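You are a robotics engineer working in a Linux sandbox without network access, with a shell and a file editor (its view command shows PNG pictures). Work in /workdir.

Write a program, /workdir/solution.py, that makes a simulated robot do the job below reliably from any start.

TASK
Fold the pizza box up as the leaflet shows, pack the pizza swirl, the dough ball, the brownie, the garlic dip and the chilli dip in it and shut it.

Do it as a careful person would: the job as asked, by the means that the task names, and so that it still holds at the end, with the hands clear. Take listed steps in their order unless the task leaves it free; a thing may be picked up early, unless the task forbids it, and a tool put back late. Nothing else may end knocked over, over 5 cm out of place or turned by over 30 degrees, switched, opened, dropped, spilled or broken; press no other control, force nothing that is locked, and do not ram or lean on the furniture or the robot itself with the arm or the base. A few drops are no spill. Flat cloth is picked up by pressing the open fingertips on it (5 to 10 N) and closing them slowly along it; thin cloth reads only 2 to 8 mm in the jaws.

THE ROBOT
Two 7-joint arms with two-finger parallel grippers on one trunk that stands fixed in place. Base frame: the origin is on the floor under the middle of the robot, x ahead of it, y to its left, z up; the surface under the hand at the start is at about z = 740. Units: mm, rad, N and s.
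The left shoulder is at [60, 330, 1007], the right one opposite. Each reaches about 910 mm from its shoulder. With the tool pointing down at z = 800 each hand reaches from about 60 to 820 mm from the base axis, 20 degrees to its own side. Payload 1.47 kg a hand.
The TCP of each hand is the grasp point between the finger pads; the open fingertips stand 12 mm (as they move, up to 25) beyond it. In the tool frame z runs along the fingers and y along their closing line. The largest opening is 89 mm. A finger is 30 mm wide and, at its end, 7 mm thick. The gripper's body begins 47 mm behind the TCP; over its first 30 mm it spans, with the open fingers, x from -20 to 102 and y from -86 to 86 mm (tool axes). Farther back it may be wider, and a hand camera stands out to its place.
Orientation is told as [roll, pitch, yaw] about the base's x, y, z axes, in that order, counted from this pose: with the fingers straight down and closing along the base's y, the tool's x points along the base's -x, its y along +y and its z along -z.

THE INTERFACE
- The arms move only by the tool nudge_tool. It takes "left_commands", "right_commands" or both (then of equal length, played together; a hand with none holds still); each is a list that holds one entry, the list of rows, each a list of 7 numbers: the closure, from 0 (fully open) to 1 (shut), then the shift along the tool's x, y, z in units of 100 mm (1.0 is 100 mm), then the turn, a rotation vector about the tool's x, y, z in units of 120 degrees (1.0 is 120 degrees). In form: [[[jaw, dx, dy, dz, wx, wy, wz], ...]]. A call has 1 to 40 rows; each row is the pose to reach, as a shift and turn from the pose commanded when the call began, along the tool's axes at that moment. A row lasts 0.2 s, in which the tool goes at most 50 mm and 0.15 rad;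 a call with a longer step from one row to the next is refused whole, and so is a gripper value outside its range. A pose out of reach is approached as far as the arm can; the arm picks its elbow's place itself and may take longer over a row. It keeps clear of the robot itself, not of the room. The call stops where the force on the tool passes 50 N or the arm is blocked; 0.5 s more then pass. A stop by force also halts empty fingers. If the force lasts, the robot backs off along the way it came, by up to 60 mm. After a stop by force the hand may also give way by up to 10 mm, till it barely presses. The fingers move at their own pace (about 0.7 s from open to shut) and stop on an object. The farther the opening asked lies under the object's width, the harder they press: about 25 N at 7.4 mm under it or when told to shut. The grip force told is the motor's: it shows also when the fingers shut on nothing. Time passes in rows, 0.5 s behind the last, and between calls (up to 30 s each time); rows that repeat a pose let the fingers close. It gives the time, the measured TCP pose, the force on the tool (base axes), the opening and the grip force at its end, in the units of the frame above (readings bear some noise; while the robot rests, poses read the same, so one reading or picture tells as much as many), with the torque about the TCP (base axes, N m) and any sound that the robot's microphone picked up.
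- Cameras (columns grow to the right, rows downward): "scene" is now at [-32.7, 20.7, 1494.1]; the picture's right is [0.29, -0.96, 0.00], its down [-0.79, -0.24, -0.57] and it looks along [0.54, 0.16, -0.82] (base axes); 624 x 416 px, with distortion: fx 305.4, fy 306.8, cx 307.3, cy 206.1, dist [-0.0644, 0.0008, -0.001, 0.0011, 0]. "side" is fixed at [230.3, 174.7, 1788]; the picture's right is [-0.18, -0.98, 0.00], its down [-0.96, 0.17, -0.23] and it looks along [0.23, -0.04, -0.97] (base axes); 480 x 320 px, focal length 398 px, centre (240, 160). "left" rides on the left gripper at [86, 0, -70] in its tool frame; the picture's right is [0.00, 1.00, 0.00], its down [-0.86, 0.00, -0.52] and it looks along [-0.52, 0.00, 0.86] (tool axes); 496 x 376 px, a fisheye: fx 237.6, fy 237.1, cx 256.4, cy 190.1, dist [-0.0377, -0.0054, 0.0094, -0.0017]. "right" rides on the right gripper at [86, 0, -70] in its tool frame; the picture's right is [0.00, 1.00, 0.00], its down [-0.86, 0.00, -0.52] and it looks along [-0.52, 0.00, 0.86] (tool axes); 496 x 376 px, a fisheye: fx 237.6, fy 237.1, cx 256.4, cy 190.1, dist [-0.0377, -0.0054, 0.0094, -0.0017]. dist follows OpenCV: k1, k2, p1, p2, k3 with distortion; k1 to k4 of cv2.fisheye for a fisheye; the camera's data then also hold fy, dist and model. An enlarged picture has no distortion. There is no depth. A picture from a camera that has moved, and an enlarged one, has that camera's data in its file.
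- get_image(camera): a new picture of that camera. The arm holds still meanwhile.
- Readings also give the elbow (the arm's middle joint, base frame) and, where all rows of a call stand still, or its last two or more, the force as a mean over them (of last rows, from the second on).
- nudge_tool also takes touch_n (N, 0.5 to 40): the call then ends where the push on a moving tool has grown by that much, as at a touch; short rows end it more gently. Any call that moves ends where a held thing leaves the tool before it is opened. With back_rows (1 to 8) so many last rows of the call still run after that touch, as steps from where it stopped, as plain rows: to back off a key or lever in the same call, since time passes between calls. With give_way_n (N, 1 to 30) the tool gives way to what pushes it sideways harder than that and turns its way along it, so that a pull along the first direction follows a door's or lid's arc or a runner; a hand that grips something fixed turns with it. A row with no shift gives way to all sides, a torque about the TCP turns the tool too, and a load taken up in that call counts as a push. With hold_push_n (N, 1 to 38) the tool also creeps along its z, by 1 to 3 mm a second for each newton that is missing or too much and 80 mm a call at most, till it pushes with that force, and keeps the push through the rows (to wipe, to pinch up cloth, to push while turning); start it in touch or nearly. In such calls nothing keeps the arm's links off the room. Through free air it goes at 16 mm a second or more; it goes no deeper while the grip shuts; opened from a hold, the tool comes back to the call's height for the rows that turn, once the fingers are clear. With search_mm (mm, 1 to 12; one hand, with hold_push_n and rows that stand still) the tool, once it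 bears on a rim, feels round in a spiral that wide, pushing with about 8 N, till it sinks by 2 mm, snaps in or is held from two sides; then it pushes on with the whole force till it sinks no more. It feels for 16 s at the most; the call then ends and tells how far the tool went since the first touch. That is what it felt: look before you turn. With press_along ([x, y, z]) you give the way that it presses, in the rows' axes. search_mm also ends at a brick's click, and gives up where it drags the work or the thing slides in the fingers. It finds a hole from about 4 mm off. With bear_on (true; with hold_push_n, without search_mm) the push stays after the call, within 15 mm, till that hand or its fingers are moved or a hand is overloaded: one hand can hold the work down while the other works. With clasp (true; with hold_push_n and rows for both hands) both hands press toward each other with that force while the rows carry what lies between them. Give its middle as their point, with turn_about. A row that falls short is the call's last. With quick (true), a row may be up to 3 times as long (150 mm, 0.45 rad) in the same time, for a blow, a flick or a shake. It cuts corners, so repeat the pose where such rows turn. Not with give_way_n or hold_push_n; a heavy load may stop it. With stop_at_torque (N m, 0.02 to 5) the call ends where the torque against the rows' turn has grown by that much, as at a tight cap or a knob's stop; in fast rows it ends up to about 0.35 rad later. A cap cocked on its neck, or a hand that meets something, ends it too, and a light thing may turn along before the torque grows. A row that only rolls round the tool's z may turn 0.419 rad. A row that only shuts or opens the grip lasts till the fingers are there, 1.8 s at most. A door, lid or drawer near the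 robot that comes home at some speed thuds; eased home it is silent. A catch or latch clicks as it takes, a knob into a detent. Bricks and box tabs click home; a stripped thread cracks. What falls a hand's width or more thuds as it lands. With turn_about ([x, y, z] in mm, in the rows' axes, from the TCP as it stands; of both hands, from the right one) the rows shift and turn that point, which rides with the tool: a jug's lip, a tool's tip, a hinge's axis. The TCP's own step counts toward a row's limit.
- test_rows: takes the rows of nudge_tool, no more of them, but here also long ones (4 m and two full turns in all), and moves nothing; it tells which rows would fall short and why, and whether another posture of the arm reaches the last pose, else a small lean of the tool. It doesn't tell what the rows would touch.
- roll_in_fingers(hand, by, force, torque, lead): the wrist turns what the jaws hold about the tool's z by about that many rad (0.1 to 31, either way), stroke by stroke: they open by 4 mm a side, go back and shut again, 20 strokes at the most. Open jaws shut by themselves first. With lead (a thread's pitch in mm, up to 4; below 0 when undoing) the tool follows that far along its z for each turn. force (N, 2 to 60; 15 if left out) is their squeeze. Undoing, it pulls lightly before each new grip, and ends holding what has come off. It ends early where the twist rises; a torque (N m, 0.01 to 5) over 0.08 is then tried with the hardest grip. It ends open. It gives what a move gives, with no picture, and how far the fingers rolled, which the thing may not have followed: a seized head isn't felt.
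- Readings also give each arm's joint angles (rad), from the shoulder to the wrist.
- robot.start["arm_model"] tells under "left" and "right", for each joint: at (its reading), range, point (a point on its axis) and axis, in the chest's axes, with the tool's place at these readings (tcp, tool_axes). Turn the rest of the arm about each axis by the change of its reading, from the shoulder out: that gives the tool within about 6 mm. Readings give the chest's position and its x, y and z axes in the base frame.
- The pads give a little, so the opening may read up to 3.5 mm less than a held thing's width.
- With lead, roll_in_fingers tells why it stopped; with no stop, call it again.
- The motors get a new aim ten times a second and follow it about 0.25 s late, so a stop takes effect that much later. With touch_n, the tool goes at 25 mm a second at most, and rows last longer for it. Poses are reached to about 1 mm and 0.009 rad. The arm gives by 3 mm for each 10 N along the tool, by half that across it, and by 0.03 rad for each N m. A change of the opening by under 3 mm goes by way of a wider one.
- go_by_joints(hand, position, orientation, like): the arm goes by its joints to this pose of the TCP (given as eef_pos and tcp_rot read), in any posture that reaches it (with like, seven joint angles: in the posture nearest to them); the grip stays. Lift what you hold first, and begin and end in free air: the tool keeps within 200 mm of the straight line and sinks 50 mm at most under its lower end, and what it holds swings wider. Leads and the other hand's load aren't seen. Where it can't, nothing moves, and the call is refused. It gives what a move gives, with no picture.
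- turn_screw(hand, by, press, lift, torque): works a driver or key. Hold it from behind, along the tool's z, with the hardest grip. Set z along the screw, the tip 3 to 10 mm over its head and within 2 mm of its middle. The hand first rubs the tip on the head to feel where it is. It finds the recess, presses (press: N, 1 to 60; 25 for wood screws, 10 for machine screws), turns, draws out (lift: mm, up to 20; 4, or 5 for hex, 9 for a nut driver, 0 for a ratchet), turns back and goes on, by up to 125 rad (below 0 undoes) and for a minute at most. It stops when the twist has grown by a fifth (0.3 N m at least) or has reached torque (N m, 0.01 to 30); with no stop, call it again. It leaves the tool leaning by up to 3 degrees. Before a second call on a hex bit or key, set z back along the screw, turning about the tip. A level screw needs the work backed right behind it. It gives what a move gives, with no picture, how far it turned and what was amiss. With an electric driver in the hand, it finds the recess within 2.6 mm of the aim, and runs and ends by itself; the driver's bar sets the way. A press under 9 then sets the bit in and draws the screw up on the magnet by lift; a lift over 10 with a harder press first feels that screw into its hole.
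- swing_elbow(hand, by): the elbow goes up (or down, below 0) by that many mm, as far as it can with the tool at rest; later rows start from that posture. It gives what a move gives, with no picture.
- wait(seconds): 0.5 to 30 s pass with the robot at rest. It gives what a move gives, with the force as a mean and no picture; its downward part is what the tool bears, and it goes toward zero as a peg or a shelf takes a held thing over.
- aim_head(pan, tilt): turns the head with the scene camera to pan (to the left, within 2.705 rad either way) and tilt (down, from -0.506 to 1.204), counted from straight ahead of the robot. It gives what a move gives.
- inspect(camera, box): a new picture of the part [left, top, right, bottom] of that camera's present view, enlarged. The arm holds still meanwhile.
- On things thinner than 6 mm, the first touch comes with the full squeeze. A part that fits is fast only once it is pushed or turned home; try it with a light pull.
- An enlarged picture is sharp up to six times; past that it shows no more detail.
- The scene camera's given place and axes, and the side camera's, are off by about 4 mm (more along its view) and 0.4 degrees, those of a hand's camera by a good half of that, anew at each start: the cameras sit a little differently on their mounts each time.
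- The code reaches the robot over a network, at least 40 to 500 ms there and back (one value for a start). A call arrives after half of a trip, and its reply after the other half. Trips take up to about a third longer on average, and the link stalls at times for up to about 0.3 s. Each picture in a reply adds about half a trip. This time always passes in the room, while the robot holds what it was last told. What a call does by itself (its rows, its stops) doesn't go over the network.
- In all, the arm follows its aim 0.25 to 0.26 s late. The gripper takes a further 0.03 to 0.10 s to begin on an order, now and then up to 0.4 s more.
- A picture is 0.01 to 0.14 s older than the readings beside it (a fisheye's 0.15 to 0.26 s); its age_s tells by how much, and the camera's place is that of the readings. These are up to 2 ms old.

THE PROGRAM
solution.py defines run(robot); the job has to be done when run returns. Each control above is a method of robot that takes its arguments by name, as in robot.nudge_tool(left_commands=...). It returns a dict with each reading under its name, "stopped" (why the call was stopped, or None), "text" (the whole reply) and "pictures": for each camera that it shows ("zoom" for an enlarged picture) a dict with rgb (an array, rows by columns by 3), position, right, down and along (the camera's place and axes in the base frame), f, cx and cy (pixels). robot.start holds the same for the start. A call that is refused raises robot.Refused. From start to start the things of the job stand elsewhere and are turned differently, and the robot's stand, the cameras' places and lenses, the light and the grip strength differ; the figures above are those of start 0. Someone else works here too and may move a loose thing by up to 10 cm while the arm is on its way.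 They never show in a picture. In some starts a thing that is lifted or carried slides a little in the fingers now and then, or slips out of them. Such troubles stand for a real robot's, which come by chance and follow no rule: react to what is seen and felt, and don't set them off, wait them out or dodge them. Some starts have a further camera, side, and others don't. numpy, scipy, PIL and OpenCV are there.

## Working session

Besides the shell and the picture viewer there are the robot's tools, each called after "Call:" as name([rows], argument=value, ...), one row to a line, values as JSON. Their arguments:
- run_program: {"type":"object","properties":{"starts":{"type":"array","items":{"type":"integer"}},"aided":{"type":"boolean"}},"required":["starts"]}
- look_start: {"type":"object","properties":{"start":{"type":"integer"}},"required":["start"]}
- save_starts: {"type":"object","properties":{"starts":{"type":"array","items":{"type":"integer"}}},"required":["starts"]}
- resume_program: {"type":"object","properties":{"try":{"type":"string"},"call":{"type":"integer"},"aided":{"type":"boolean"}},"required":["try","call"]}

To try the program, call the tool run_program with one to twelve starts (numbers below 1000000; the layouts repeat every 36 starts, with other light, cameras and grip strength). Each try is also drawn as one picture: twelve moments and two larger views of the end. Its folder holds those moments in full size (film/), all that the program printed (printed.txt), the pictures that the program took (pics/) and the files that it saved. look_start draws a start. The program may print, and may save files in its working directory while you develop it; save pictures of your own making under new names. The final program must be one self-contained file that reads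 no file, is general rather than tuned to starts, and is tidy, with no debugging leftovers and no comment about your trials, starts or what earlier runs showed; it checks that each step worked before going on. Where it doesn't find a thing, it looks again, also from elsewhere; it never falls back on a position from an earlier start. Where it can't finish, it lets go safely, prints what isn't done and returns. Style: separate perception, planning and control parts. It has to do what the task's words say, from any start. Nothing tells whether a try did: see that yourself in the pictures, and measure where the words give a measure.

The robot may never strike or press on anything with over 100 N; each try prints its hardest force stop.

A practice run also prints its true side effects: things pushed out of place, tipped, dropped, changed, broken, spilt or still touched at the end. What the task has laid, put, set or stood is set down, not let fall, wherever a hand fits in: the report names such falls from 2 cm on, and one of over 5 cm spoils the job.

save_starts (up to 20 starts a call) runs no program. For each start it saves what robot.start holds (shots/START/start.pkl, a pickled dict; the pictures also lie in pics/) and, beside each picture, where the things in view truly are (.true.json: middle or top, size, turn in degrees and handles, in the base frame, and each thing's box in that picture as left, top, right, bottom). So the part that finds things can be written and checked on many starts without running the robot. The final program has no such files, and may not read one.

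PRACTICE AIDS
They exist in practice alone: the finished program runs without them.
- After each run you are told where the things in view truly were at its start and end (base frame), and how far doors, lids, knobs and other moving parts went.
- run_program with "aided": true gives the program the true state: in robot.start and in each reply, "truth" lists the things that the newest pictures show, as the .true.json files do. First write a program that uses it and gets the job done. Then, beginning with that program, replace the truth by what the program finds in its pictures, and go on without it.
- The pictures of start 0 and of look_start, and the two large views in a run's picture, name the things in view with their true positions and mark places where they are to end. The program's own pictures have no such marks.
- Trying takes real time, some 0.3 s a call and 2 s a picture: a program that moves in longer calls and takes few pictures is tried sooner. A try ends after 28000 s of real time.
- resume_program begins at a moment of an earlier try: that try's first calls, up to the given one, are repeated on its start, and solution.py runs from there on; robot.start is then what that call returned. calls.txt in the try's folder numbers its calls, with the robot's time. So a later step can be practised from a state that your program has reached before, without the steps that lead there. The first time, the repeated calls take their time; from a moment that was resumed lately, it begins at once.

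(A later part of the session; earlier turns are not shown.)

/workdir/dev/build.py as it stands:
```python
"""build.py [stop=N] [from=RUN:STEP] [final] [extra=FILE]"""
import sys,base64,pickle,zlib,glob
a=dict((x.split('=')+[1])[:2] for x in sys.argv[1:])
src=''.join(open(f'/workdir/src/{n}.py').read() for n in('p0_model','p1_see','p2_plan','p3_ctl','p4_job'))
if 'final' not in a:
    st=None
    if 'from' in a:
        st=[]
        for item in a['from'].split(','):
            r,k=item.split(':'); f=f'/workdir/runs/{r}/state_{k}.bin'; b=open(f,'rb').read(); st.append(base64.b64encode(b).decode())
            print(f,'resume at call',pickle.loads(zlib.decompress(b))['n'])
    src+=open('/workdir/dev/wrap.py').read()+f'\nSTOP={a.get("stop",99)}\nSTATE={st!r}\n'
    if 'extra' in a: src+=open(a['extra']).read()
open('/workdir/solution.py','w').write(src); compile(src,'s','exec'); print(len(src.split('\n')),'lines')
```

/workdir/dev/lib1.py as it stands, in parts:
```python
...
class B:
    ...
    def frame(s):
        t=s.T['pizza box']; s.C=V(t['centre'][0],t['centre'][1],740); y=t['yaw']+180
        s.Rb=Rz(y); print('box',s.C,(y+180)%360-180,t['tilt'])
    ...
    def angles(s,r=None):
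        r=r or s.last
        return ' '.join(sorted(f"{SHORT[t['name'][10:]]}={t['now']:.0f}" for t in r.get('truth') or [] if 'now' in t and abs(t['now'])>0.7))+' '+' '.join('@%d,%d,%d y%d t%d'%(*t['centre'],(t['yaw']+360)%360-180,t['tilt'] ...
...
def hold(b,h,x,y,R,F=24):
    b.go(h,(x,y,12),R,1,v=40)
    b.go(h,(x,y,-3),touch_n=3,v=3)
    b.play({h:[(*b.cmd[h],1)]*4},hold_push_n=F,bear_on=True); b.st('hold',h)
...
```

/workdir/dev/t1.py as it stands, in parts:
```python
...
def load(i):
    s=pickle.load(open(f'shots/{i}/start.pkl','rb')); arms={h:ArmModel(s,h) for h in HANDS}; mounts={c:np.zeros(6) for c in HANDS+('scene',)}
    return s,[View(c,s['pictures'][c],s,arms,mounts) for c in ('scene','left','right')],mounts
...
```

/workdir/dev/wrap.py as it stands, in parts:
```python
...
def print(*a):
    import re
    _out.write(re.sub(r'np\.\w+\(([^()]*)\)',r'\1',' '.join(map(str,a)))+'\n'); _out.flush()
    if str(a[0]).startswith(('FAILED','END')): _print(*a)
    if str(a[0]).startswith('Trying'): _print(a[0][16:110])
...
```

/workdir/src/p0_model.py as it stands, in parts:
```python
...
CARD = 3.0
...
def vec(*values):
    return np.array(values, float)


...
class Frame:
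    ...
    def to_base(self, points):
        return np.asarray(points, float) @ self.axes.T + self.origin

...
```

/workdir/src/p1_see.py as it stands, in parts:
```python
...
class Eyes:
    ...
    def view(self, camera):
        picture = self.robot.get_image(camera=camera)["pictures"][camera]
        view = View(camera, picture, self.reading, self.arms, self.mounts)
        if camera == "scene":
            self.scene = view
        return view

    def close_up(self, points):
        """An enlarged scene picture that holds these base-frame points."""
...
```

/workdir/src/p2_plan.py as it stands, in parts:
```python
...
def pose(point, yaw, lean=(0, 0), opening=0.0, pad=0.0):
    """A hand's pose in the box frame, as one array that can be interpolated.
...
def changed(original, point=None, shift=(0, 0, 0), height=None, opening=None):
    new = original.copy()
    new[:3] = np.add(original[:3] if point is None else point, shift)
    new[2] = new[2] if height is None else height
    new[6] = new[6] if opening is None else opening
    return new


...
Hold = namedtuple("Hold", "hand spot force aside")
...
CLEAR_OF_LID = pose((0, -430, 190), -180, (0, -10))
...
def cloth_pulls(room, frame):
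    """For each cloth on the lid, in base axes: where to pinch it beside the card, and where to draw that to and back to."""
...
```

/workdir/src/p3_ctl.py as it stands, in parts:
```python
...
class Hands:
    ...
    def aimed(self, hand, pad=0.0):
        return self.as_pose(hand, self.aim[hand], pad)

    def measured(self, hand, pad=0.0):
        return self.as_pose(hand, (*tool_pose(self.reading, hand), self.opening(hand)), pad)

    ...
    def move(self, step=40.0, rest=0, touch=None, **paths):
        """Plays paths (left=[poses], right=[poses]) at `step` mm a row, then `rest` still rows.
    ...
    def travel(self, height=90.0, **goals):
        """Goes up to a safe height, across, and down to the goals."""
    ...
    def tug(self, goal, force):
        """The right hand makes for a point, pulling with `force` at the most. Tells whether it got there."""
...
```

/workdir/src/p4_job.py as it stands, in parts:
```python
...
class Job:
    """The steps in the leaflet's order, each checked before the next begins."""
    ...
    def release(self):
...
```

View /workdir/runs/072_start32/film.png

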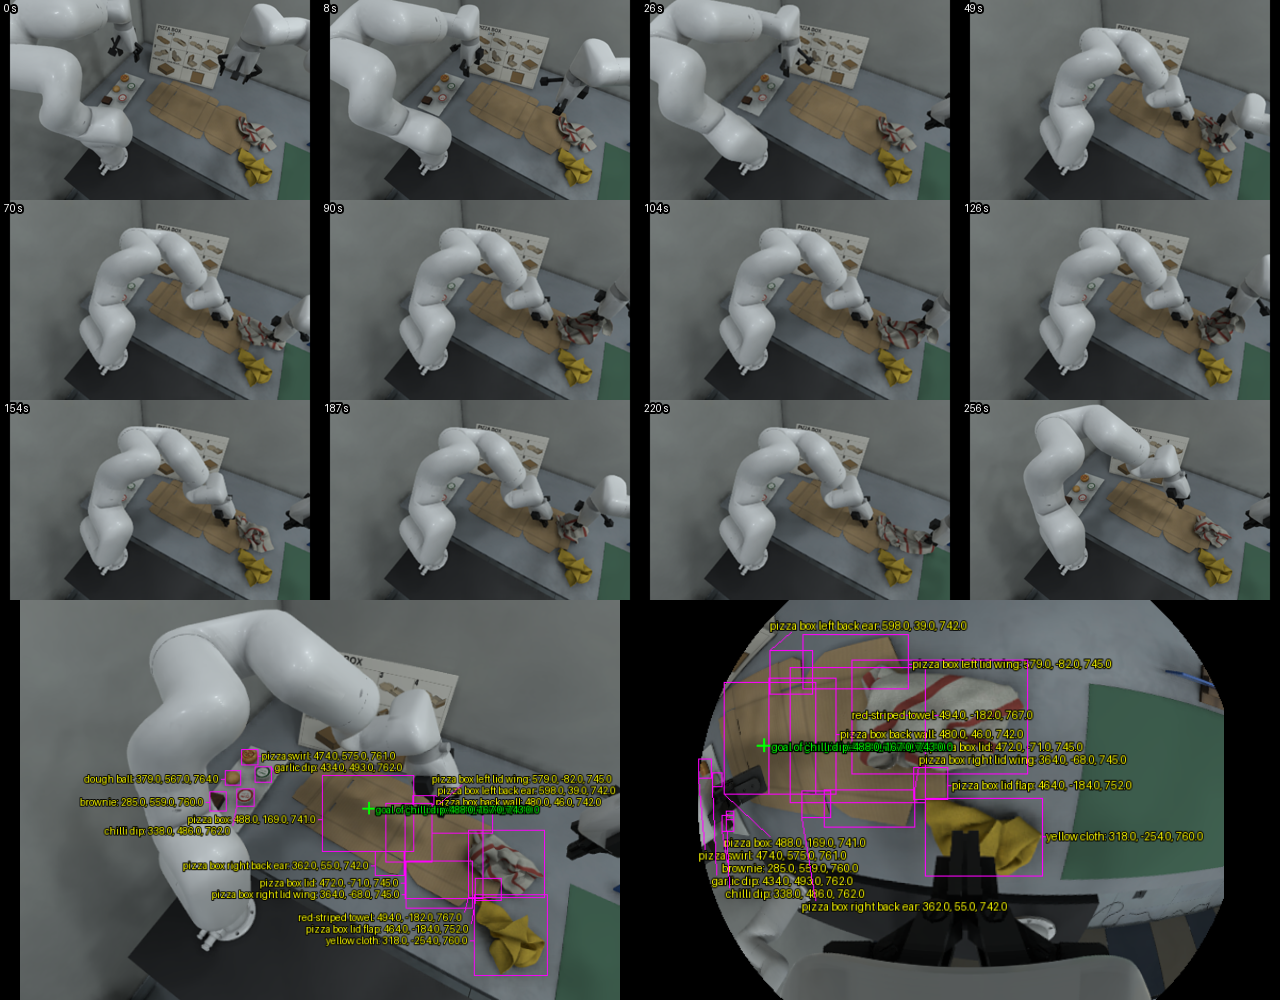

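```bash
cd /workdir; python - <<'E'
import pickle
for r in ['067_start13','067_start21','067_start26','068_start13','068_start32','069_start13','069_start32','069_start21','069_start27']:
    try: L=pickle.load(open(f'/workdir/runs/{r}/looks.pkl','rb'))
    except Exception as e: print(r,e); continue
    print('##',r)
    for l in L[:5]:
        T=l['truth']; print('  ',l['n'],[round(x) for x in l['frame']],{k[:6]:[round(x) for x in v['centre']] for k,v in T.items() if 'cloth' in k or 'towel' in k}, T.get('lid flap',{}).get('centre'))
E
for r in 067_start13 068_start32 069_start32; do echo $r; sed -n '/== 1/,$p' runs/$r/calls_log.txt | sed 's/ y-[0-9]* l\[[^]]*\]//g; s/ e[0-9,-]* / /g' | cut -c1-190 | grep -v "^  *!" | head -14; done
```

```text
## 067_start13
   20 [413, 51, -13] {} [333.0, -295.0, 744.0]
   31 [399, 131, -1] {} [333.0, -295.0, 744.0]
   37 [400, 131, -1] {} [333.0, -295.0, 744.0]
   46 [400, 130, -1] {} [333.0, -295.0, 744.0]
   65 [400, 131, -1] {} [333.0, -295.0, 744.0]
## 067_start21
   20 [411, 179, 23] {} None
   31 [407, 222, 6] {} None
   35 [407, 222, 6] {} None
   46 [406, 226, 5] {} None
   52 [406, 226, 5] {} None
## 067_start26
   21 [418, 114, 11] {} None
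   32 [417, 163, -5] {} None
   38 [418, 163, -5] {} None
   46 [418, 163, -5] {} None
   65 [418, 163, -5] {} None
## 068_start13
   20 [413, 50, -13] {'yellow': [319, -353, 760], 'red-st': [490, -320, 759]} [333.0, -295.0, 744.0]
   68 [403, -2, -13] {'yellow': [320, -383, 759], 'red-st': [481, -335, 756]} [326.0, -348.0, 755.0]
   72 [404, -2, -13] {'yellow': [320, -383, 759], 'red-st': [481, -335, 756]} [326.0, -348.0, 755.0]
   120 [405, -39, -14] {'yellow': [310, -416, 755], 'red-st': [481, -364, 754]} [319.0, -383.0, 748.0]
   124 [405, -39, -14] {'yellow': [310, -416, 755], 'red-st': [481, -364, 754]} [319.0, -383.0, 748.0]
## 068_start32
   27 [482, 163, -3] {'red-st': [490, -220, 760]} [464.0, -191.0, 744.0]
   55 [483, 133, -3] {'red-st': [484, -250, 759]} [462.0, -221.0, 747.0]
   59 [483, 133, -3] {'red-st': [484, -250, 759]} [462.0, -221.0, 747.0]
   79 [496, 114, -6] {'red-st': [478, -263, 760]} [458.0, -239.0, 747.0]
   84 [496, 114, -6] {'red-st': [478, -263, 760]} [458.0, -239.0, 747.0]
## 069_start13
   21 [413, 50, -13] {'yellow': [319, -353, 760], 'red-st': [490, -320, 759]} [333.0, -295.0, 744.0]
   57 [388, -73, -16] {'yellow': [296, -486, 759], 'red-st': [456, -465, 758]} [290.0, -414.0, 747.0]
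   62 [388, -73, -16] {'yellow': [296, -486, 759], 'red-st': [456, -465, 758]} [290.0, -414.0, 747.0]
   66 [388, -73, -16] {'yellow': [296, -486, 759], 'red-st': [456, -465, 758]} [290.0, -414.0, 747.0]
   78 [400, 89, -4] {'yellow': [296, -486, 759], 'red-st': [456, -465, 758]} [290.0, -414.0, 747.0]
## 069_start32
   21 [482, 163, -3] {'red-st': [490, -220, 760], 'yellow': [318, -254, 760]} [464.0, -191.0, 744.0]
   51 [496, 19, -6] {'red-st': [472, -373, 759], 'yellow': [314, -296, 759]} [459.0, -333.0, 758.0]
   56 [496, 19, -6] {'red-st': [492, -376, 757], 'yellow': [314, -296, 759]} [458.0, -334.0, 746.0]
   79 [496, 19, -6] {'red-st': [490, -375, 756], 'yellow': [315, -296, 758]} [458.0, -334.0, 747.0]
   90 [421, 213, -3] {'red-st': [490, -375, 756], 'yellow': [315, -296, 758]} [458.0, -334.0, 747.0]
## 069_start21
   21 [411, 179, 23] {'red-st': [540, -220, 759]} [548.0, -149.0, 743.0]
   44 [447, 106, 25] {'red-st': [590, -308, 760]} [596.0, -216.0, 753.0]
   49 [447, 106, 25] {'red-st': [590, -308, 760]} [596.0, -216.0, 753.0]
   53 [447, 106, 25] {'red-st': [590, -308, 760]} [596.0, -216.0, 753.0]
   64 [405, 220, 6] {'red-st': [590, -308, 760]} [596.0, -216.0, 753.0]
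## 069_start27
   21 [468, 181, 25] {'red-st': [590, -220, 759]} [619.0, -141.0, 743.0]
   44 [478, 146, 27] {'red-st': [637, -295, 756]} [640.0, -171.0, 745.0]
   49 [478, 145, 27] {'red-st': [637, -295, 756]} [640.0, -171.0, 745.0]
   53 [478, 145, 27] {'red-st': [637, -295, 756]} [640.0, -171.0, 745.0]
   64 [409, 231, 6] {'red-st': [637, -295, 756]} [640.0, -171.0, 745.0]
067_start13
== 1 fold up the far side
17 t=28 perform>make_room>hover>travel | L n15 [ -1.2 121.5  90.5] w0.0 F[ 0.1  0.5 -0.9] | R n15 [  -0.4 -121.6   89.2] w0.0 F[ 0.3 -0.1 -0.3] k2=1
  look#20 t=28 [412.9  50.5 -13.1] moved [-0.4 -0.  -0. ] err [-0.1 -0.5 -0.1] tilt 0 k2=1
21 t=31 perform>make_room>drag | L n2 [ -2.4 121.7  21.9] w0.0 F[-0.4 -0.2 -0.5] | R n2 [   1.  -123.5   23.8] w0.0 F[-0.3  1.3  0.5] k2=1
22 t=32 perform>make_room>drag>touch_down | L n1 [  1.5 122.1  11.6] w0.0 F[-0.1 -0.9  0.7] k2=1
23 t=33 perform>make_room>drag>touch_down | L n8 [  2.  121.3   4.1] w0.0 F[-0.   0.2  1.1] k2=1
24 t=34 perform>make_room>drag>touch_down | L(still) n0 [  1.9 121.3   4.1] w0.0 F[-0.8 -1.   1.4] | R n1 [   1.2 -123.6   11.1] w0.0 F[-0.  -0.4  0.2] k2=1
25 t=36 perform>make_room>drag>touch_down | L(still) n0 [  1.9 121.4   4.2] w0.0 F[-0.2  0.7  0.5] | R n8 [   1.3 -124.1    3.5] w0.0 F[-0.2  0.1 -1. ] k2=1
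26 t=41 perform>make_room>drag | L n19 [-63.4 199.6   3.2] w0.0 F[ 2.3 -2.9 14. ] | R n19 [ -4.6 -39.5   2.7] w0.0 F[-0.9 -6.7 15.4] f2=1 k2=1
27 t=42 perform>make_room>drag>let_go | L n4 [-63.2 198.7  12.5] w0.0 F[-0.4  0.5  0.3] | R n4 [ -5.2 -39.1  10.2] w0.0 F[ 0.4 -0.1  0.2] f2=1 k2=1
28 t=44 perform>make_room>drag | L n3 [-65.3 200.  100.7] w0.0 F[ 0.5 -0.6  0. ] | R n3 [ -3.9 -39.8 101.8] w0.0 F[0.7 0.2 0.9] f2=1 k2=1
  look#31 t=44 [399.4 130.6  -1. ] moved [-0.6  0.6 -1. ] err [-0.6 -0.4  0. ] tilt 0 f2=1 k2=1
32 t=49 perform>fold>lift>hold>travel | L n16 [137.9  -1.1  98.4] w40.0 F[-0.2 -0.4 -0.1] f2=1 k2=1
33 t=54 perform>fold>lift>hold>hover>travel | R n23 [-39.4 -21.8  92.2] w0.0 F[-0.6  0.4  0.2] f2=1 k2=1
068_start32
== 1 get the blank out from under the cloth
17 t=24 perform>mind_elbows 
18 t=26 perform>mind_elbows 
19 t=30 perform>free_blank>hover>travel | L n16 [ -0.1 121.7  89.5] w0.2 F[ 1.5  0.1 -0.5] | R n16 [  37.4 -315.9   96.2] w85.1 F[ 0.2 -0.5  0.5] 
20 t=32 perform>free_blank>hover>travel>mind_elbows 
21 t=33 perform>free_blank>hover>travel>mind_elbows 
22 t=34 perform>free_blank>hover>travel>mind_elbows 
23 t=36 perform>free_blank>hover>mind_elbows 
24 t=37 perform>free_blank>hover>mind_elbows 
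  look#27 t=37 [482.2 163.1  -3. ] moved [-0.3 -0.2  0. ] err [ 0.2  0.1 -0. ] tilt 0 
28 t=39 perform>free_blank>hold_down>touch_down | L n2 [ -0.2 122.8  10.6] w0.2 F[0.9 0.7 0.2] 
29 t=40 perform>free_blank>hold_down>touch_down | L n8 [ -0.1 122.8   4.2] w0.2 F[ 0.  -0.1 -0.2] 
30 t=42 perform>free_blank>hold_down>press>bear | L n4 [ -0.4 122.8   3.4] w0.2 F[1.2 1.  6.1] 
31 t=43 perform>free_blank>hold_down>press>bear | L n4 [ -0.4 122.8   3.2] w0.2 F[ 0.6 -0.1 11. ] 
069_start32
== 1 get the cloth off the blank
17 t=27 perform>park_cloths>hold>travel | R n15 [   0.1 -430.1  191. ] w0.4 F[0.6 0.9 1.1] 
18 t=30 perform>park_cloths>hold>hover>travel | L n16 [ 0.2 45.1 90. ] w0.0 F[ 0.3  0.4 -0.3] 
  look#21 t=30 [482.3 163.1  -3. ] moved [-0.2 -0.1 -0. ] err [ 0.3  0.1 -0. ] tilt 0 
22 t=33 perform>park_cloths>hold | L n3 [-0.7 46.3 27.5] w0.0 F[0.8 0.4 0.2] 
23 t=34 perform>park_cloths>hold>hold_down>touch_down | L n1 [ 0.1 45.9 10.2] w0.0 F[-0.5  0.1 -0.3] 
24 t=36 perform>park_cloths>hold>hold_down>touch_down | L n8 [ 0.4 45.7  4.3] w0.0 F[-1.   0.7  0.9] 
25 t=37 perform>park_cloths>hold>hold_down>press>bear | L n5 [-0.2 45.6  3.4] w0.0 F[ 1.1 -1.3 10.7] 
26 t=39 perform>park_cloths>hold>hold_down>press>bear | L n5 [-0.2 45.6  3.1] w0.0 F[ 0.8 -0.9 23.1] 
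27 t=43 perform>park_cloths>draw_cloth>travel | L(still) n0 [-0.3 45.6  3.1] w0.0 F[ 1.4  0.5 23.4] | R n16 [  42.3 -397.8   60.1] w80.2 F[-1.  -0.5  0.6] 
28 t=46 perform>park_cloths>draw_cloth | L(still) n0 [-0.5 45.6  4. ] w0.0 F[-1.2  0.   4.4] | R n16 [  42.1 -399.     8.9] w88.9 F[-0.4  1.1  0.7] 
29 t=56 perform>park_cloths>draw_cloth | L(still) n0 [ 0.  45.5  4. ] w0.0 F[-0.5  0.1  3.3] | R n13 [  42.5 -398.5   10. ] w7.5 F[ 0.9 -1.6  1.3] k3=-1
30 t=56 perform>park_cloths>draw_cloth | L(still) n0 [ 0.  45.5  4. ] w0.0 F[-0.6  0.4  2.5] | R n2 [  41.8 -398.3   26. ] w7.0 F[-0.2  0.2 -0.2] 
31 t=58 perform>park_cloths>draw_cloth | L(still) n0 [ 0.3 45.6  4.1] w0.0 F[ 0.1 -1.4  3.5] | R n5 [  41.8 -444.5   26.9] w5.7 F[1.2 1.9 0.1] 
```

View /workdir/runs/067_start13/film.png

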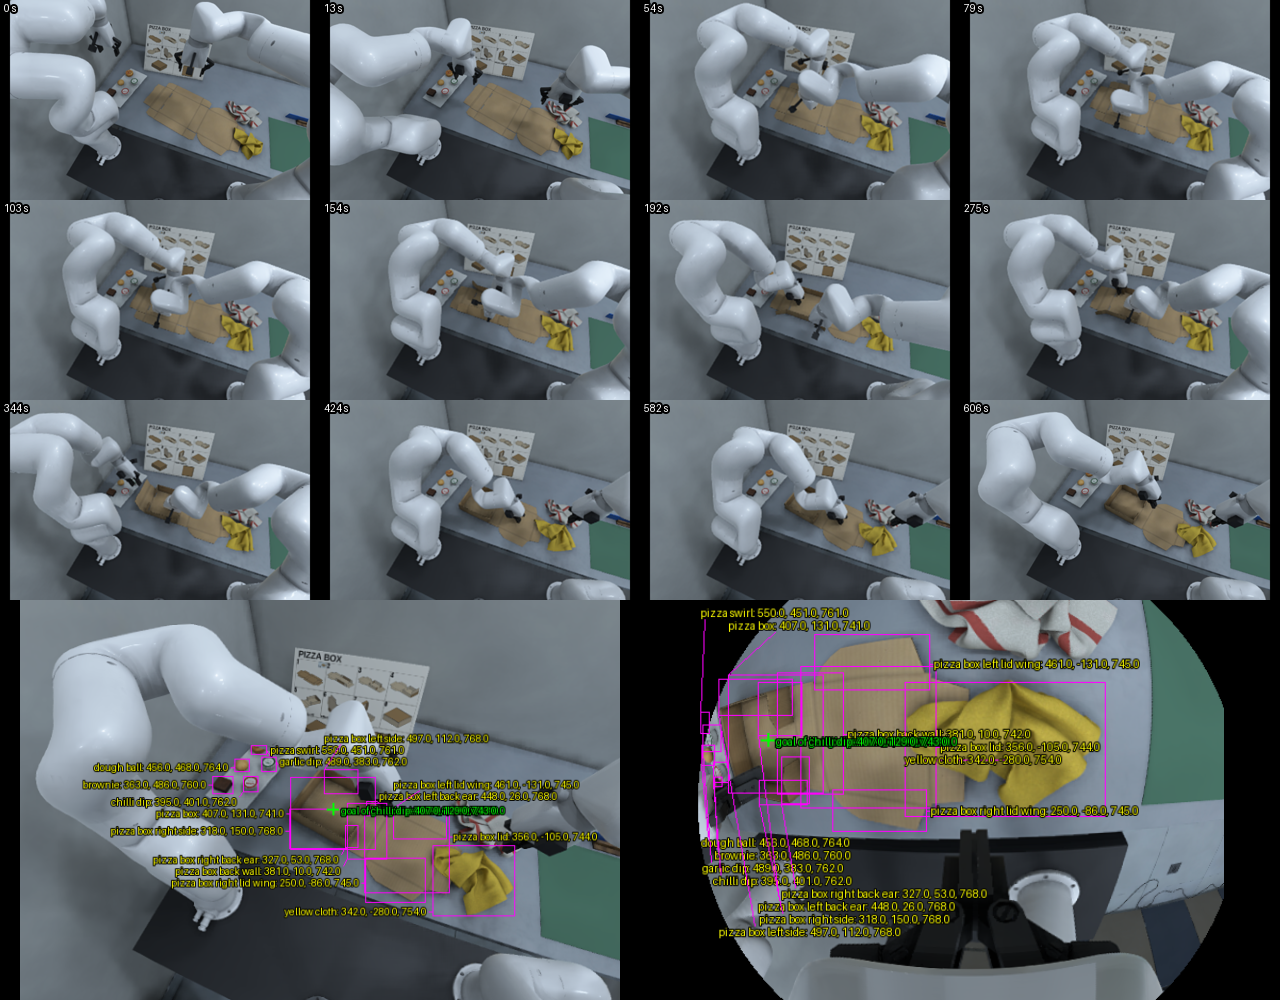

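```bash
cd /workdir; cat > dev/x_cloth.py <<'E'

BACK_BY_LEFT = Hold("left", pose((0, -115, CARD), -180, (0, 18)), 34, CLEAR_OF_LID)
def park_cloths(self):
    H,E=self.hands,self.eyes; tiles=[]
    def pic(tag):
        E.scene or E.view('scene')
        v=E.close_up(E.frame.to_base([(-90,-270,0),(150,-270,0),(150,-400,0),(-90,-400,0)]))
        a=cv2.resize(v.data['rgb'],(564,376)); b=E.view('right').data['rgb']
        t=np.hstack([a,b])[...,::-1].copy(); cv2.putText(t,tag,(5,20),0,.7,(0,255,0),2); tiles.append(t)
        cv2.imwrite('tiles.png',np.vstack(tiles))
        print('  PIC',tag,{k:[round(x) for x in v['centre']] for k,v in self.robot.T.items() if 'cloth' in k or 'towel' in k or k=='pizza box'},self.robot.T['pizza box']['yaw'],self.robot.angles())
    start,end,back=map(self.in_box_frame,cloth_pulls(E.room,E.frame)[0])
    self.hold(BACK_BY_LEFT)
    H.travel(right=changed(start, height=60))
    H.move(step=4, touch=7, right=[changed(start, height=-2)])
    H.move(step=8, rest=3, right=[changed(H.measured("right"), opening=0)])
    H.move(step=10, right=[changed(start, height=26, opening=0)])
    ok=H.tug(end[:3]+26*Z,8); pic('back %s'%ok)
    if not ok:
        H.move(step=10, right=[changed(start, height=45, opening=0),changed(start,(start[0]+40,-350,45),opening=0)])
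        ok=H.tug(vec(290,-345,45),5); pic('side %s'%ok)
    if not ok:
        ok=H.tug(vec(240,-480,45),7); pic('diag %s'%ok)
    if not ok:
        ok=H.tug(vec(100,-590,35),12); pic('back2 %s'%ok)
    H.move(step=10, right=[changed(H.measured("right"), opening=60)])
    H.move(right=[changed(H.aimed("right"), height=110)])
    self.release()
Job.park_cloths=park_cloths
ATTEMPTS=1
E
python dev/build.py stop=2 extra=dev/x_cloth.py
```

```text
1974 lines
```

Call:
run_program(starts=[13,32,93,27], aided=true)

```text
start 13: the program ran to its end; ended at 116 s after 67 calls; force stops 0; side effects: yellow cloth was pushed out of place; picture: runs/075_start13/film.png
truly, at the start (base frame, mm): pizza box middle [413.0, 51.0, 741.0], turned 167.0 degrees; pizza swirl middle [550.0, 451.0, 761.0], turned -101.0 degrees; pizza box inside top [413.0, 49.0, 743.0], turned 167.0 degrees; dough ball middle [456.0, 468.0, 764.0], turned -61.0 degrees; brownie middle [363.0, 486.0, 760.0], turned -93.0 degrees; garlic dip middle [489.0, 383.0, 762.0], turned 79.0 degrees; chilli dip middle [395.0, 401.0, 762.0], turned 99.0 degrees; pizza box left side middle [528.0, 24.0, 741.0], turned to -0.0 degrees (shut 90.0, open 0.0); white serving board middle [449.0, 429.0, 745.0], turned 79.0 degrees; pizza box front wall middle [441.0, 171.0, 742.0], turned to 0.1 degrees (shut 90.0, open 0.0); pizza box back wall middle [385.0, -69.0, 742.0], turned to 0.0 degrees (shut 90.0, open 0.0); pizza box left front ear middle [556.0, 144.0, 742.0], turned to 0.1 degrees (shut 90.0, open 0.0); pizza box left back ear middle [501.0, -95.0, 742.0], turned to 0.0 degrees (shut 90.0, open 0.0); pizza box wall top middle [448.0, 200.0, 742.0], turned to -0.0 degrees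 (shut 90.0, open 0.0); pizza box right side middle [298.0, 77.0, 741.0], turned to 0.0 degrees (shut 90.0, open 0.0); pizza box inner wall middle [454.0, 229.0, 742.0], turned to -0.0 degrees (shut 90.0, open 0.0)
truly, at the end (base frame, mm): pizza box middle [401.0, 53.0, 741.0], turned 174.0 degrees; pizza swirl middle [550.0, 451.0, 761.0], turned -101.0 degrees; pizza box inside top [401.0, 51.0, 743.0], turned 174.0 degrees; dough ball middle [456.0, 468.0, 764.0], turned -61.0 degrees; brownie middle [363.0, 486.0, 760.0], turned -93.0 degrees; garlic dip middle [489.0, 383.0, 762.0], turned 79.0 degrees; chilli dip middle [395.0, 401.0, 762.0], turned 99.0 degrees; yellow cloth middle [404.0, -390.0, 760.0]; pizza box back wall middle [390.0, -70.0, 741.0], turned to -0.0 degrees (shut 90.0, open 0.0); red-striped towel middle [504.0, -321.0, 759.0]; pizza box right back ear middle [272.0, -58.0, 742.0], turned to 0.2 degrees (shut 90.0, open 0.0); pizza box left back ear middle [507.0, -80.0, 742.0], turned to 0.3 degrees (shut 90.0, open 0.0); pizza box lid middle [378.0, -187.0, 744.0], turned to 1.3 degrees (shut 90.0, open 0.0); pizza box lid flap middle [367.0, -300.0, 746.0], turned to -1.3 degrees (shut 90.0, open 0.0); pizza box right side middle [284.0, 64.0, 742.0], turned to 0.1 degrees (shut 90.0, open 0.0); pizza box left side middle [519.0, 42.0, 742.0], turned to 0.1 degrees (shut 90.0, open 0.0)
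truly, parts that move: pizza box left side turns from 90 (shut) to 0 (open) degrees: -0 at the start, -0 to 0.1 on the way, 0.1 at the end; pizza box front wall turns from 90 (shut) to 0 (open) degrees: 0.1 at the start, 0.1 to 0.1 on the way, 0.1 at the end; pizza box back wall turns from 90 (shut) to 0 (open) degrees: 0 at the start, 0 to 0 on the way, -0 at the end; pizza box left front ear turns from 90 (shut) to 0 (open) degrees: 0.1 at the start, 0.1 to 0.1 on the way, 0.1 at the end; pizza box left back ear turns from 90 (shut) to 0 (open) degrees: 0 at the start, 0 to 0.3 on the way, 0.3 at the end; pizza box wall top turns from 90 (shut) to 0 (open) degrees: -0 at the start, -0 to -0 on the way, -0 at the end; pizza box right side turns from 90 (shut) to 0 (open) degrees: 0 at the start, 0 to 0.1 on the way, 0.1 at the end; pizza box inner wall turns from 90 (shut) to 0 (open) degrees: -0 at the start, -0 to -0 on the way, -0 at the end
END t=116 k2=1 k3=-1

start 32: the program ran to its end; ended at 147 s after 79 calls; force stops 0; side effects: red towel was pushed out of place; picture: runs/075_start32/film.png
truly, at the start (base frame, mm): pizza box middle [482.0, 163.0, 741.0], turned 177.0 degrees; pizza swirl middle [474.0, 575.0, 761.0], turned -85.0 degrees; pizza box inside top [482.0, 161.0, 743.0], turned 177.0 degrees; dough ball middle [379.0, 567.0, 764.0], turned -45.0 degrees; brownie middle [285.0, 559.0, 760.0], turned -77.0 degrees; garlic dip middle [434.0, 493.0, 762.0], turned 95.0 degrees; chilli dip middle [338.0, 486.0, 762.0], turned 115.0 degrees; white serving board middle [383.0, 527.0, 745.0], turned 95.0 degrees; pizza box left back ear middle [593.0, 34.0, 741.0], turned to 0.0 degrees (shut 90.0, open 0.0); pizza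 box back wall middle [476.0, 40.0, 742.0], turned to 0.1 degrees (shut 90.0, open 0.0); pizza box left lid wing middle [577.0, -87.0, 743.0], turned to -0.0 degrees (shut 90.0, open 0.0); pizza box lid middle [469.0, -78.0, 743.0], turned to 0.7 degrees (shut 90.0, open 0.0); pizza box inner wall middle [491.0, 345.0, 742.0], turned to 0.0 degrees (shut 90.0, open 0.0); pizza box wall top middle [490.0, 316.0, 742.0], turned to 0.0 degrees (shut 90.0, open 0.0); pizza box left side middle [600.0, 157.0, 741.0], turned to 0.0 degrees (shut 90.0, open 0.0); pizza box right front ear middle [370.0, 291.0, 742.0], turned to 0.0 degrees (shut 90.0, open 0.0)
truly, at the end (base frame, mm): pizza box middle [475.0, 160.0, 742.0], turned -178.0 degrees; pizza swirl middle [474.0, 575.0, 761.0], turned -85.0 degrees; pizza box inside top [476.0, 158.0, 743.0], turned -178.0 degrees; dough ball middle [379.0, 567.0, 764.0], turned -45.0 degrees; brownie middle [285.0, 559.0, 760.0], turned -77.0 degrees; garlic dip middle [434.0, 493.0, 762.0], turned 95.0 degrees; chilli dip middle [338.0, 486.0, 762.0], turned 115.0 degrees; pizza box back wall middle [480.0, 36.0, 741.0], turned to -0.0 degrees (shut 90.0, open 0.0); red-striped towel middle [590.0, -232.0, 756.0]; pizza box left back ear middle [598.0, 41.0, 742.0], turned to 0.1 degrees (shut 90.0, open 0.0); pizza box right back ear middle [362.0, 33.0, 742.0], turned to 0.1 degrees (shut 90.0, open 0.0); pizza box lid middle [484.0, -82.0, 744.0], turned to 1.6 degrees (shut 90.0, open 0.0); pizza box left side middle [594.0, 164.0, 742.0], turned to 0.1 degrees (shut 90.0, open 0.0); pizza box right side middle [357.0, 156.0, 742.0], turned to 0.1 degrees (shut 90.0, open 0.0); pizza box left lid wing middle [592.0,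 -81.0, 744.0], turned to -0.0 degrees (shut 90.0, open 0.0); pizza box right lid wing middle [376.0, -89.0, 744.0], turned to -0.0 degrees (shut 90.0, open 0.0)
truly, parts that move: pizza box left back ear turns from 90 (shut) to 0 (open) degrees: 0 at the start, 0 to 0.1 on the way, 0.1 at the end; pizza box back wall turns from 90 (shut) to 0 (open) degrees: 0.1 at the start, 0 to 0.1 on the way, -0 at the end; pizza box left lid wing turns from 90 (shut) to 0 (open) degrees: -0 at the start, -0 to -0 on the way, -0 at the end; pizza box lid turns from 90 (shut) to 0 (open) degrees: 0.7 at the start, 0.7 to 10.6 on the way, 1.6 at the end; pizza box inner wall turns from 90 (shut) to 0 (open) degrees: 0 at the start, 0 to 0 on the way, 0 at the end; pizza box wall top turns from 90 (shut) to 0 (open) degrees: 0 at the start, 0 to 0 on the way, 0 at the end; pizza box left side turns from 90 (shut) to 0 (open) degrees: 0 at the start, 0 to 0.1 on the way, 0.1 at the end; pizza box right front ear turns from 90 (shut) to 0 (open) degrees: 0 at the start, 0 to 0 on the way, 0 at the end
END t=147 k2=2

start 93: the program ran to its end; ended at 142 s after 79 calls; force stops 0; side effects: red towel was pushed out of place; picture: runs/075_start93/film.png
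truly, at the start (base frame, mm): pizza box middle [412.0, 179.0, 741.0], turned -158.0 degrees; pizza swirl middle [345.0, 471.0, 761.0], turned 104.0 degrees; pizza box inside top [413.0, 177.0, 743.0], turned -158.0 degrees; dough ball middle [437.0, 494.0, 764.0], turned 144.0 degrees; brownie middle [529.0, 518.0, 760.0], turned 112.0 degrees; garlic dip middle [371.0, 558.0, 762.0], turned -76.0 degrees; chilli dip middle [464.0, 582.0, 762.0], turned -56.0 degrees; pizza box left lid wing middle [606.0, -6.0, 742.0], turned to -0.0 degrees (shut 90.0, open 0.0); pizza box lid middle [505.0, -44.0, 742.0], turned to 0.5 degrees (shut 90.0, open 0.0); pizza box left back ear middle [568.0, 111.0, 741.0], turned to 0.0 degrees (shut 90.0, open 0.0); pizza box back wall middle [459.0, 65.0, 742.0], turned to 0.0 degrees (shut 90.0, open 0.0); pizza box leaflet middle [755.0, 157.0, 873.0], turned -73.0 degrees; pizza box lid flap middle [548.0, -149.0, 743.0], turned to 0.0 degrees (shut 90.0, open 0.0); pizza box right lid wing middle [406.0, -89.0, 742.0], turned to -0.0 degrees (shut 90.0, open 0.0); pizza box right back ear middle [350.0, 20.0, 741.0], turned to 0.0 degrees (shut 90.0, open 0.0); pizza box left side middle [521.0, 224.0, 741.0], turned to 0.0 degrees (shut 90.0, open 0.0)
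truly, at the end (base frame, mm): pizza box middle [413.0, 179.0, 742.0], turned -158.0 degrees; pizza swirl middle [345.0, 471.0, 761.0], turned 104.0 degrees; pizza box inside top [413.0, 177.0, 743.0], turned -158.0 degrees; dough ball middle [437.0, 494.0, 764.0], turned 144.0 degrees; brownie middle [529.0, 518.0, 760.0], turned 112.0 degrees; garlic dip middle [371.0, 558.0, 762.0], turned -76.0 degrees; chilli dip middle [464.0, 582.0, 762.0], turned -56.0 degrees; red-striped towel middle [713.0, -309.0, 759.0]; pizza box back wall middle [460.0, 65.0, 741.0], turned to 0.0 degrees (shut 90.0, open 0.0); pizza box left back ear middle [568.0, 110.0, 742.0], turned to 0.1 degrees (shut 90.0, open 0.0); pizza box right back ear middle [350.0, 20.0, 742.0], turned to 0.1 degrees (shut 90.0, open 0.0); pizza box lid middle [505.0, -44.0, 742.0], turned to 0.1 degrees (shut 90.0, open 0.0); pizza box left side middle [522.0, 224.0, 742.0], turned to 0.1 degrees (shut 90.0, open 0.0); pizza box right side middle [303.0, 133.0, 742.0], turned to 0.1 degrees (shut 90.0, open 0.0); pizza box left lid wing middle [606.0, -6.0, 742.0], turned to 0.0 degrees (shut 90.0, open 0.0); pizza box right lid wing middle [406.0, -89.0, 742.0], turned to 0.0 degrees (shut 90.0, open 0.0)
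truly, parts that move: pizza box left lid wing turns from 90 (shut) to 0 (open) degrees: -0 at the start, -0 to -0 on the way, 0 at the end; pizza box lid turns from 90 (shut) to 0 (open) degrees: 0.5 at the start, 0.1 to 4.1 on the way, 0.1 at the end; pizza box left back ear turns from 90 (shut) to 0 (open) degrees: 0 at the start, 0 to 0.1 on the way, 0.1 at the end; pizza box back wall turns from 90 (shut) to 0 (open) degrees: 0 at the start, 0 to 0 on the way, 0 at the end; pizza box lid flap turns from 90 (shut) to 0 (open) degrees: 0 at the start, -0.7 to 0 on the way, -0.5 at the end; pizza box right lid wing turns from 90 (shut) to 0 (open) degrees: -0 at the start, -0 to -0 on the way, 0 at the end; pizza box right back ear turns from 90 (shut) to 0 (open) degrees: 0 at the start, 0 to 0.1 on the way, 0.1 at the end; pizza box left side turns from 90 (shut) to 0 (open) degrees: 0 at the start, 0 to 0.1 on the way, 0.1 at the end
END t=142

start 27: the program ran to its end; ended at 67 s after 43 calls; force stops 0; side effects: red towel was pushed out of place; picture: runs/075_start27/film.png
truly, at the start (base frame, mm): pizza box middle [468.0, 181.0, 742.0], turned -155.0 degrees; pizza swirl middle [454.0, 508.0, 761.0], turned 90.0 degrees; pizza box inside top [469.0, 179.0, 743.0], turned -155.0 degrees; dough ball middle [549.0, 508.0, 764.0], turned 130.0 degrees; brownie middle [644.0, 509.0, 760.0], turned 98.0 degrees; garlic dip middle [501.0, 586.0, 762.0], turned -90.0 degrees; chilli dip middle [597.0, 587.0, 762.0], turned -70.0 degrees; pizza box right back ear middle [413.0, 20.0, 742.0], turned to 0.0 degrees (shut 90.0, open 0.0); pizza box right side middle [361.0, 131.0, 742.0], turned to -0.0 degrees (shut 90.0, open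 0.0); pizza box back wall middle [521.0, 69.0, 742.0], turned to -0.0 degrees (shut 90.0, open 0.0); pizza box right lid wing middle [474.0, -87.0, 742.0], turned to -0.0 degrees (shut 90.0, open 0.0); pizza box inner wall middle [391.0, 346.0, 742.0], turned to -0.0 degrees (shut 90.0, open 0.0); pizza box right front ear middle [310.0, 242.0, 742.0], turned to 0.0 degrees (shut 90.0, open 0.0); white serving board middle [549.0, 548.0, 745.0], turned -90.0 degrees; pizza box wall top middle [403.0, 319.0, 742.0], turned to -0.0 degrees (shut 90.0, open 0.0); pizza box lid middle [571.0, -38.0, 742.0], turned to 0.5 degrees (shut 90.0, open 0.0)
truly, at the end (base frame, mm): pizza box middle [469.0, 181.0, 741.0], turned -155.0 degrees; pizza swirl middle [454.0, 508.0, 761.0], turned 90.0 degrees; pizza box inside top [469.0, 179.0, 743.0], turned -155.0 degrees; dough ball middle [549.0, 508.0, 764.0], turned 130.0 degrees; brownie middle [644.0, 509.0, 760.0], turned 98.0 degrees; garlic dip middle [501.0, 586.0, 762.0], turned -90.0 degrees; chilli dip middle [597.0, 587.0, 762.0], turned -70.0 degrees; red-striped towel middle [636.0, -285.0, 758.0]; pizza box back wall middle [521.0, 69.0, 741.0], turned to 0.0 degrees (shut 90.0, open 0.0); pizza box right back ear middle [414.0, 20.0, 742.0], turned to 0.1 degrees (shut 90.0, open 0.0); pizza box left back ear middle [627.0, 120.0, 742.0], turned to 0.1 degrees (shut 90.0, open 0.0); pizza box lid middle [571.0, -38.0, 742.0], turned to 0.4 degrees (shut 90.0, open 0.0); pizza box right side middle [361.0, 131.0, 742.0], turned to 0.1 degrees (shut 90.0, open 0.0); pizza box left side middle [576.0, 231.0, 742.0], turned to 0.1 degrees (shut 90.0, open 0.0); pizza box lid flap middle [619.0, -141.0, 743.0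], turned to 0.0 degrees (shut 90.0, open 0.0); pizza box right lid wing middle [474.0, -87.0, 742.0], turned to -0.0 degrees (shut 90.0, open 0.0)
truly, parts that move: pizza box right back ear turns from 90 (shut) to 0 (open) degrees: 0 at the start, 0 to 0.1 on the way, 0.1 at the end; pizza box right side turns from 90 (shut) to 0 (open) degrees: -0 at the start, -0 to 0.1 on the way, 0.1 at the end; pizza box back wall turns from 90 (shut) to 0 (open) degrees: -0 at the start, -0 to -0 on the way, 0 at the end; pizza box right lid wing turns from 90 (shut) to 0 (open) degrees: -0 at the start, -0 to -0 on the way, -0 at the end; pizza box inner wall turns from 90 (shut) to 0 (open) degrees: -0 at the start, -0 to -0 on the way, -0 at the end; pizza box right front ear turns from 90 (shut) to 0 (open) degrees: 0 at the start, 0 to 0 on the way, 0 at the end; pizza box wall top turns from 90 (shut) to 0 (open) degrees: -0 at the start, -0 to -0 on the way, -0 at the end; pizza box lid turns from 90 (shut) to 0 (open) degrees: 0.5 at the start, 0.4 to 2.2 on the way, 0.4 at the end
END t=66
```

```bash
cd /workdir; for s in 13 32 93; do echo "## $s"; grep -E "tug|PIC" runs/075_start$s/out.txt | sed 's/ *tug//; s/\. / /g; s/\.\]/]/g; s/  */ /g' | tr '\n' ';' | sed 's/PIC/\nPIC/g'; echo; done; python -c "
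import cv2,numpy as np
a=[cv2.imread(f'runs/075_start{s}/tiles.png') for s in (13,32)]
im=np.hstack(a); cv2.imwrite('v.png',np.clip(cv2.resize(im,None,fx=.8,fy=.8,interpolation=cv2.INTER_AREA)*1.4,0,255))"
```

```text
## 13
 [ 26 -401 25] [ 0 0 -1] 7; [ 26 -414 25] [ 1 3 -1] 7; [ 27 -418 25] [ 1 6 -1] 7; [ 27 -420 26] [ 1 8 -1] 7; 
PIC back False {'pizza box': [414, 51, 741], 'yellow cloth': [322, -368, 765], 'red-striped towel': [490, -320, 759]} 167.0 k2=4; [ 66 -348 44] [-0 -1 -1] 6; [ 84 -348 45] [-0 0 -1] 6; [ 98 -348 45] [-1 -0 -1] 6; [ 106 -348 44] [-2 -1 -2] 6; [ 112 -347 45] [-4 1 -1] 6; [ 114 -347 44] [-4 -0 -1] 6; [ 115 -347 44] [-4 -0 -1] 6; 
PIC side False {'pizza box': [409, 55, 741], 'yellow cloth': [409, -333, 778], 'red-striped towel': [497, -319, 761]} 170.0 k2=9; [ 115 -347 44] [-4 -0 -1] 6; [ 120 -353 43] [-5 -0 -1] 6; [ 124 -357 44] [-6 1 -2] 6; [ 126 -360 44] [-6 1 -2] 6; [ 128 -363 43] [-6 2 -2] 6; [ 130 -365 44] [-7 2 -1] 7; 
PIC diag False {'pizza box': [405, 54, 741], 'yellow cloth': [421, -346, 777], 'red-striped towel': [504, -323, 760]} 173.0 k2=10; [ 130 -365 44] [-7 2 -1] 7; [ 127 -385 42] [-8 6 -2] 7; [ 123 -396 41] [-8 9 -3] 7; [ 126 -407 42] [-4 5 -2] 6; [ 124 -424 42] [-3 6 -2] 6; [ 121 -435 41] [-4 9 -1] 5; [ 120 -438 41] [-4 12 -3] 5; [ 119 -439 40] [-5 12 -2] 5; 
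PIC back2 False {'pizza box': [402, 53, 741], 'yellow cloth': [402, -393, 770], 'red-striped towel': [504, -322, 759]} 174.0 k2=5 k3=-2;
## 32
 [ 43 -399 26] [-0 -1 -1] 7; [ 43 -422 26] [-0 3 -1] 7; [ 44 -434 26] [-1 4 -1] 6; [ 43 -444 26] [ 1 4 -1] 6; [ 43 -455 26] [ 1 4 -0] 6; [ 43 -467 26] [ 1 3 -0] 6; [ 43 -480 27] [-0 4 -0] 4; [ 42 -486 27] [ 1 6 -1] 4; [ 43 -489 27] [ 0 6 -1] 4; [ 43 -491 27] [ 1 8 -2] 4; 
PIC back False {'pizza box': [483, 162, 741], 'red-striped towel': [489, -270, 768], 'yellow cloth': [318, -254, 760]} 177.0 k2=5 k3=-1; [ 82 -348 44] [-0 -1 0] 4; [ 101 -348 44] [-0 0 -1] 4; [ 119 -348 44] [-1 -0 -0] 4; [ 137 -348 44] [-1 -0 -1] 4; [ 150 -348 44] [-0 -1 -1] 4; [ 159 -348 44] [-2 -0 -1] 4; [ 166 -348 44] [-1 -1 0] 4; [ 173 -347 44] [-4 -1 -1] 4; [ 178 -347 44] [-2 -0 -1] 4; [ 182 -347 43] [-4 -0 -1] 4; [ 184 -347 43] [-4 -1 -2] 4; [ 186 -347 44] [-5 -1 -1] 4; 
PIC side False {'pizza box': [482, 162, 741], 'red-striped towel': [590, -195, 782], 'yellow cloth': [318, -254, 760]} 177.0 k2=10; [ 186 -347 44] [-5 -1 -1] 4; [ 191 -358 43] [-5 1 -1] 4; [ 195 -368 43] [-6 1 -1] 4; [ 198 -374 42] [-7 3 -2] 4; [ 200 -380 42] [-7 3 -2] 4; [ 201 -384 43] [-8 4 -2] 4; [ 202 -387 42] [-8 4 -2] 4; [ 203 -387 43] [-8 4 -3] 4; 
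PIC diag False {'pizza box': [474, 163, 741], 'red-striped towel': [606, -213, 781], 'yellow cloth': [318, -254, 760]} -177.0 k2=10; [ 203 -387 43] [-8 4 -3] 4; [ 187 -416 41] [-7 7 -2] 4; [ 177 -431 39] [-7 11 -3] 4; [ 171 -441 39] [-8 14 -2] 4; [ 167 -447 39] [-8 14 -3] 4; [ 165 -451 39] [-8 16 -4] 4; [ 163 -453 39] [-9 17 -3] 4; [ 162 -454 39] [-8 16 -4] 4; 
PIC back2 False {'pizza box': [476, 159, 741], 'red-striped towel': [580, -246, 776], 'yellow cloth': [318, -254, 760]} -178.0 k2=8;
## 93
 [ 1 -398 26] [-1 -0 -0] 4; [ 2 -428 26] [-0 -1 -0] 4; [ 1 -458 26] [ 1 0 -0] 4; [ 2 -485 26] [-0 3 -1] 4; [ 2 -492 25] [-0 5 -0] 4; [ 1 -497 25] [-0 4 -1] 4; [ 2 -500 25] [ 0 6 -1] 4; [ 1 -501 25] [-1 7 -2] 4; 
PIC back False {'pizza box': [413, 179, 741], 'red-striped towel': [576, -273, 766]} -158.0 k2=3; [ 43 -348 43] [ 0 0 -0] 4; [ 62 -348 43] [-2 1 -1] 4; [ 80 -347 42] [ 0 -1 0] 4; [ 99 -347 43] [-0 1 0] 4; [ 117 -348 43] [ 0 1 -1] 4; [ 135 -348 43] [-1 1 -0] 4; [ 152 -347 44] [0 1 1] 4; [ 168 -347 43] [ 1 -0 0] 4; [ 184 -347 45] [-1 -0 -0] 4; [ 198 -346 44] [ 1 0 -0] 4; !! 53 perform>park_cloths>>push right hand out of reach, approached as far as the arm can: row 6 (row 6: the arm is stretched; short by 0.0 mm and 0.0 rad); [ 203 -346 44] [-0 -0 -0] 4; !! 54 perform>park_cloths>>push right hand out of reach, approached as far as the arm can: row 2 (row 2: the arm is stretched; short by 0.0 mm and 0.0 rad); [ 203 -346 44] [1 0 0] 4; 
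PIC side False {'pizza box': [413, 179, 741], 'red-striped towel': [706, -100, 774]} -158.0 ; [ 203 -346 44] [1 0 0] 4; !! 57 perform>park_cloths>>push right hand out of reach, approached as far as the arm can: row 2 (row 2: the arm is stretched; short by 0.0 mm and 0.0 rad); [ 204 -352 43] [-1 -0 -0] 4; !! 58 perform>park_cloths>>push right hand out of reach, approached as far as the arm can: row 2 (row 2: the arm is stretched; short by 0.0 mm and 0.0 rad); [ 203 -355 44] [-0 1 -1] 4; !! 59 perform>park_cloths>>push right hand out of reach, approached as far as the arm can: row 2 (row 2: the arm is stretched; short by 0.0 mm and 0.0 rad); [ 203 -360 44] [-0 -0 -0] 4; !! 60 perform>park_cloths>>push right hand out of reach, approached as far as the arm can: row 2 (row 2: the arm is stretched; short by 0.0 mm and 0.0 rad); [ 203 -364 43] [ 0 0 -0] 4; !! 61 perform>park_cloths>>push right hand out of reach, approached as far as the arm can: row 2 (row 2: the arm is stretched; short by 0.0 mm and 0.0 rad); [ 203 -368 44] [-1 -0 0] 4; !! 62 perform>park_cloths>>push right hand out of reach, approached as far as the arm can: row 2 (row 2: the arm is stretched; short by 0.0 mm and 0.0 rad); [ 202 -371 43] [-1 1 -1] 4; !! 63 perform>park_cloths>>push right hand out of reach, approached as far as the arm can: row 2 (row 2: the arm is stretched; short by 0.0 mm and 0.0 rad); [ 202 -375 44] [1 1 0] 4; !! 64 perform>park_cloths>>push right hand out of reach, approached as far as the arm can: row 2 (row 2: the arm is stretched; short by 0.0 mm and 0.0 rad); [ 202 -378 43] [ 1 0 -0] 4; !! 65 perform>park_cloths>>push right hand out of reach, approached as far as the arm can: row 2 (row 2: the arm is stretched; short by 0.0 mm and 0.0 rad); [ 202 -381 44] [-1 1 -0] 4; 
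PIC diag False {'pizza box': [413, 179, 741], 'red-striped towel': [714, -119, 773]} -158.0 ; [ 202 -381 44] [-1 1 -0] 4; [ 183 -422 42] [ 0 -0 0] 4; [ 162 -463 40] [-0 0 -1] 4; [ 142 -503 39] [-0 0 1] 4; [ 123 -543 37] [-0 -0 -0] 4; [ 111 -567 35] [ 1 -0 0] 4; [ 106 -579 36] [0 1 0] 4; 
PIC back2 True {'pizza box': [413, 179, 741], 'red-striped towel': [706, -312, 769]} -158.0 ;[ WARN:0@0.162] global loadsave.cpp:1063 imwrite_ Unsupported depth image for selected encoder is fallbacked to CV_8U.
```

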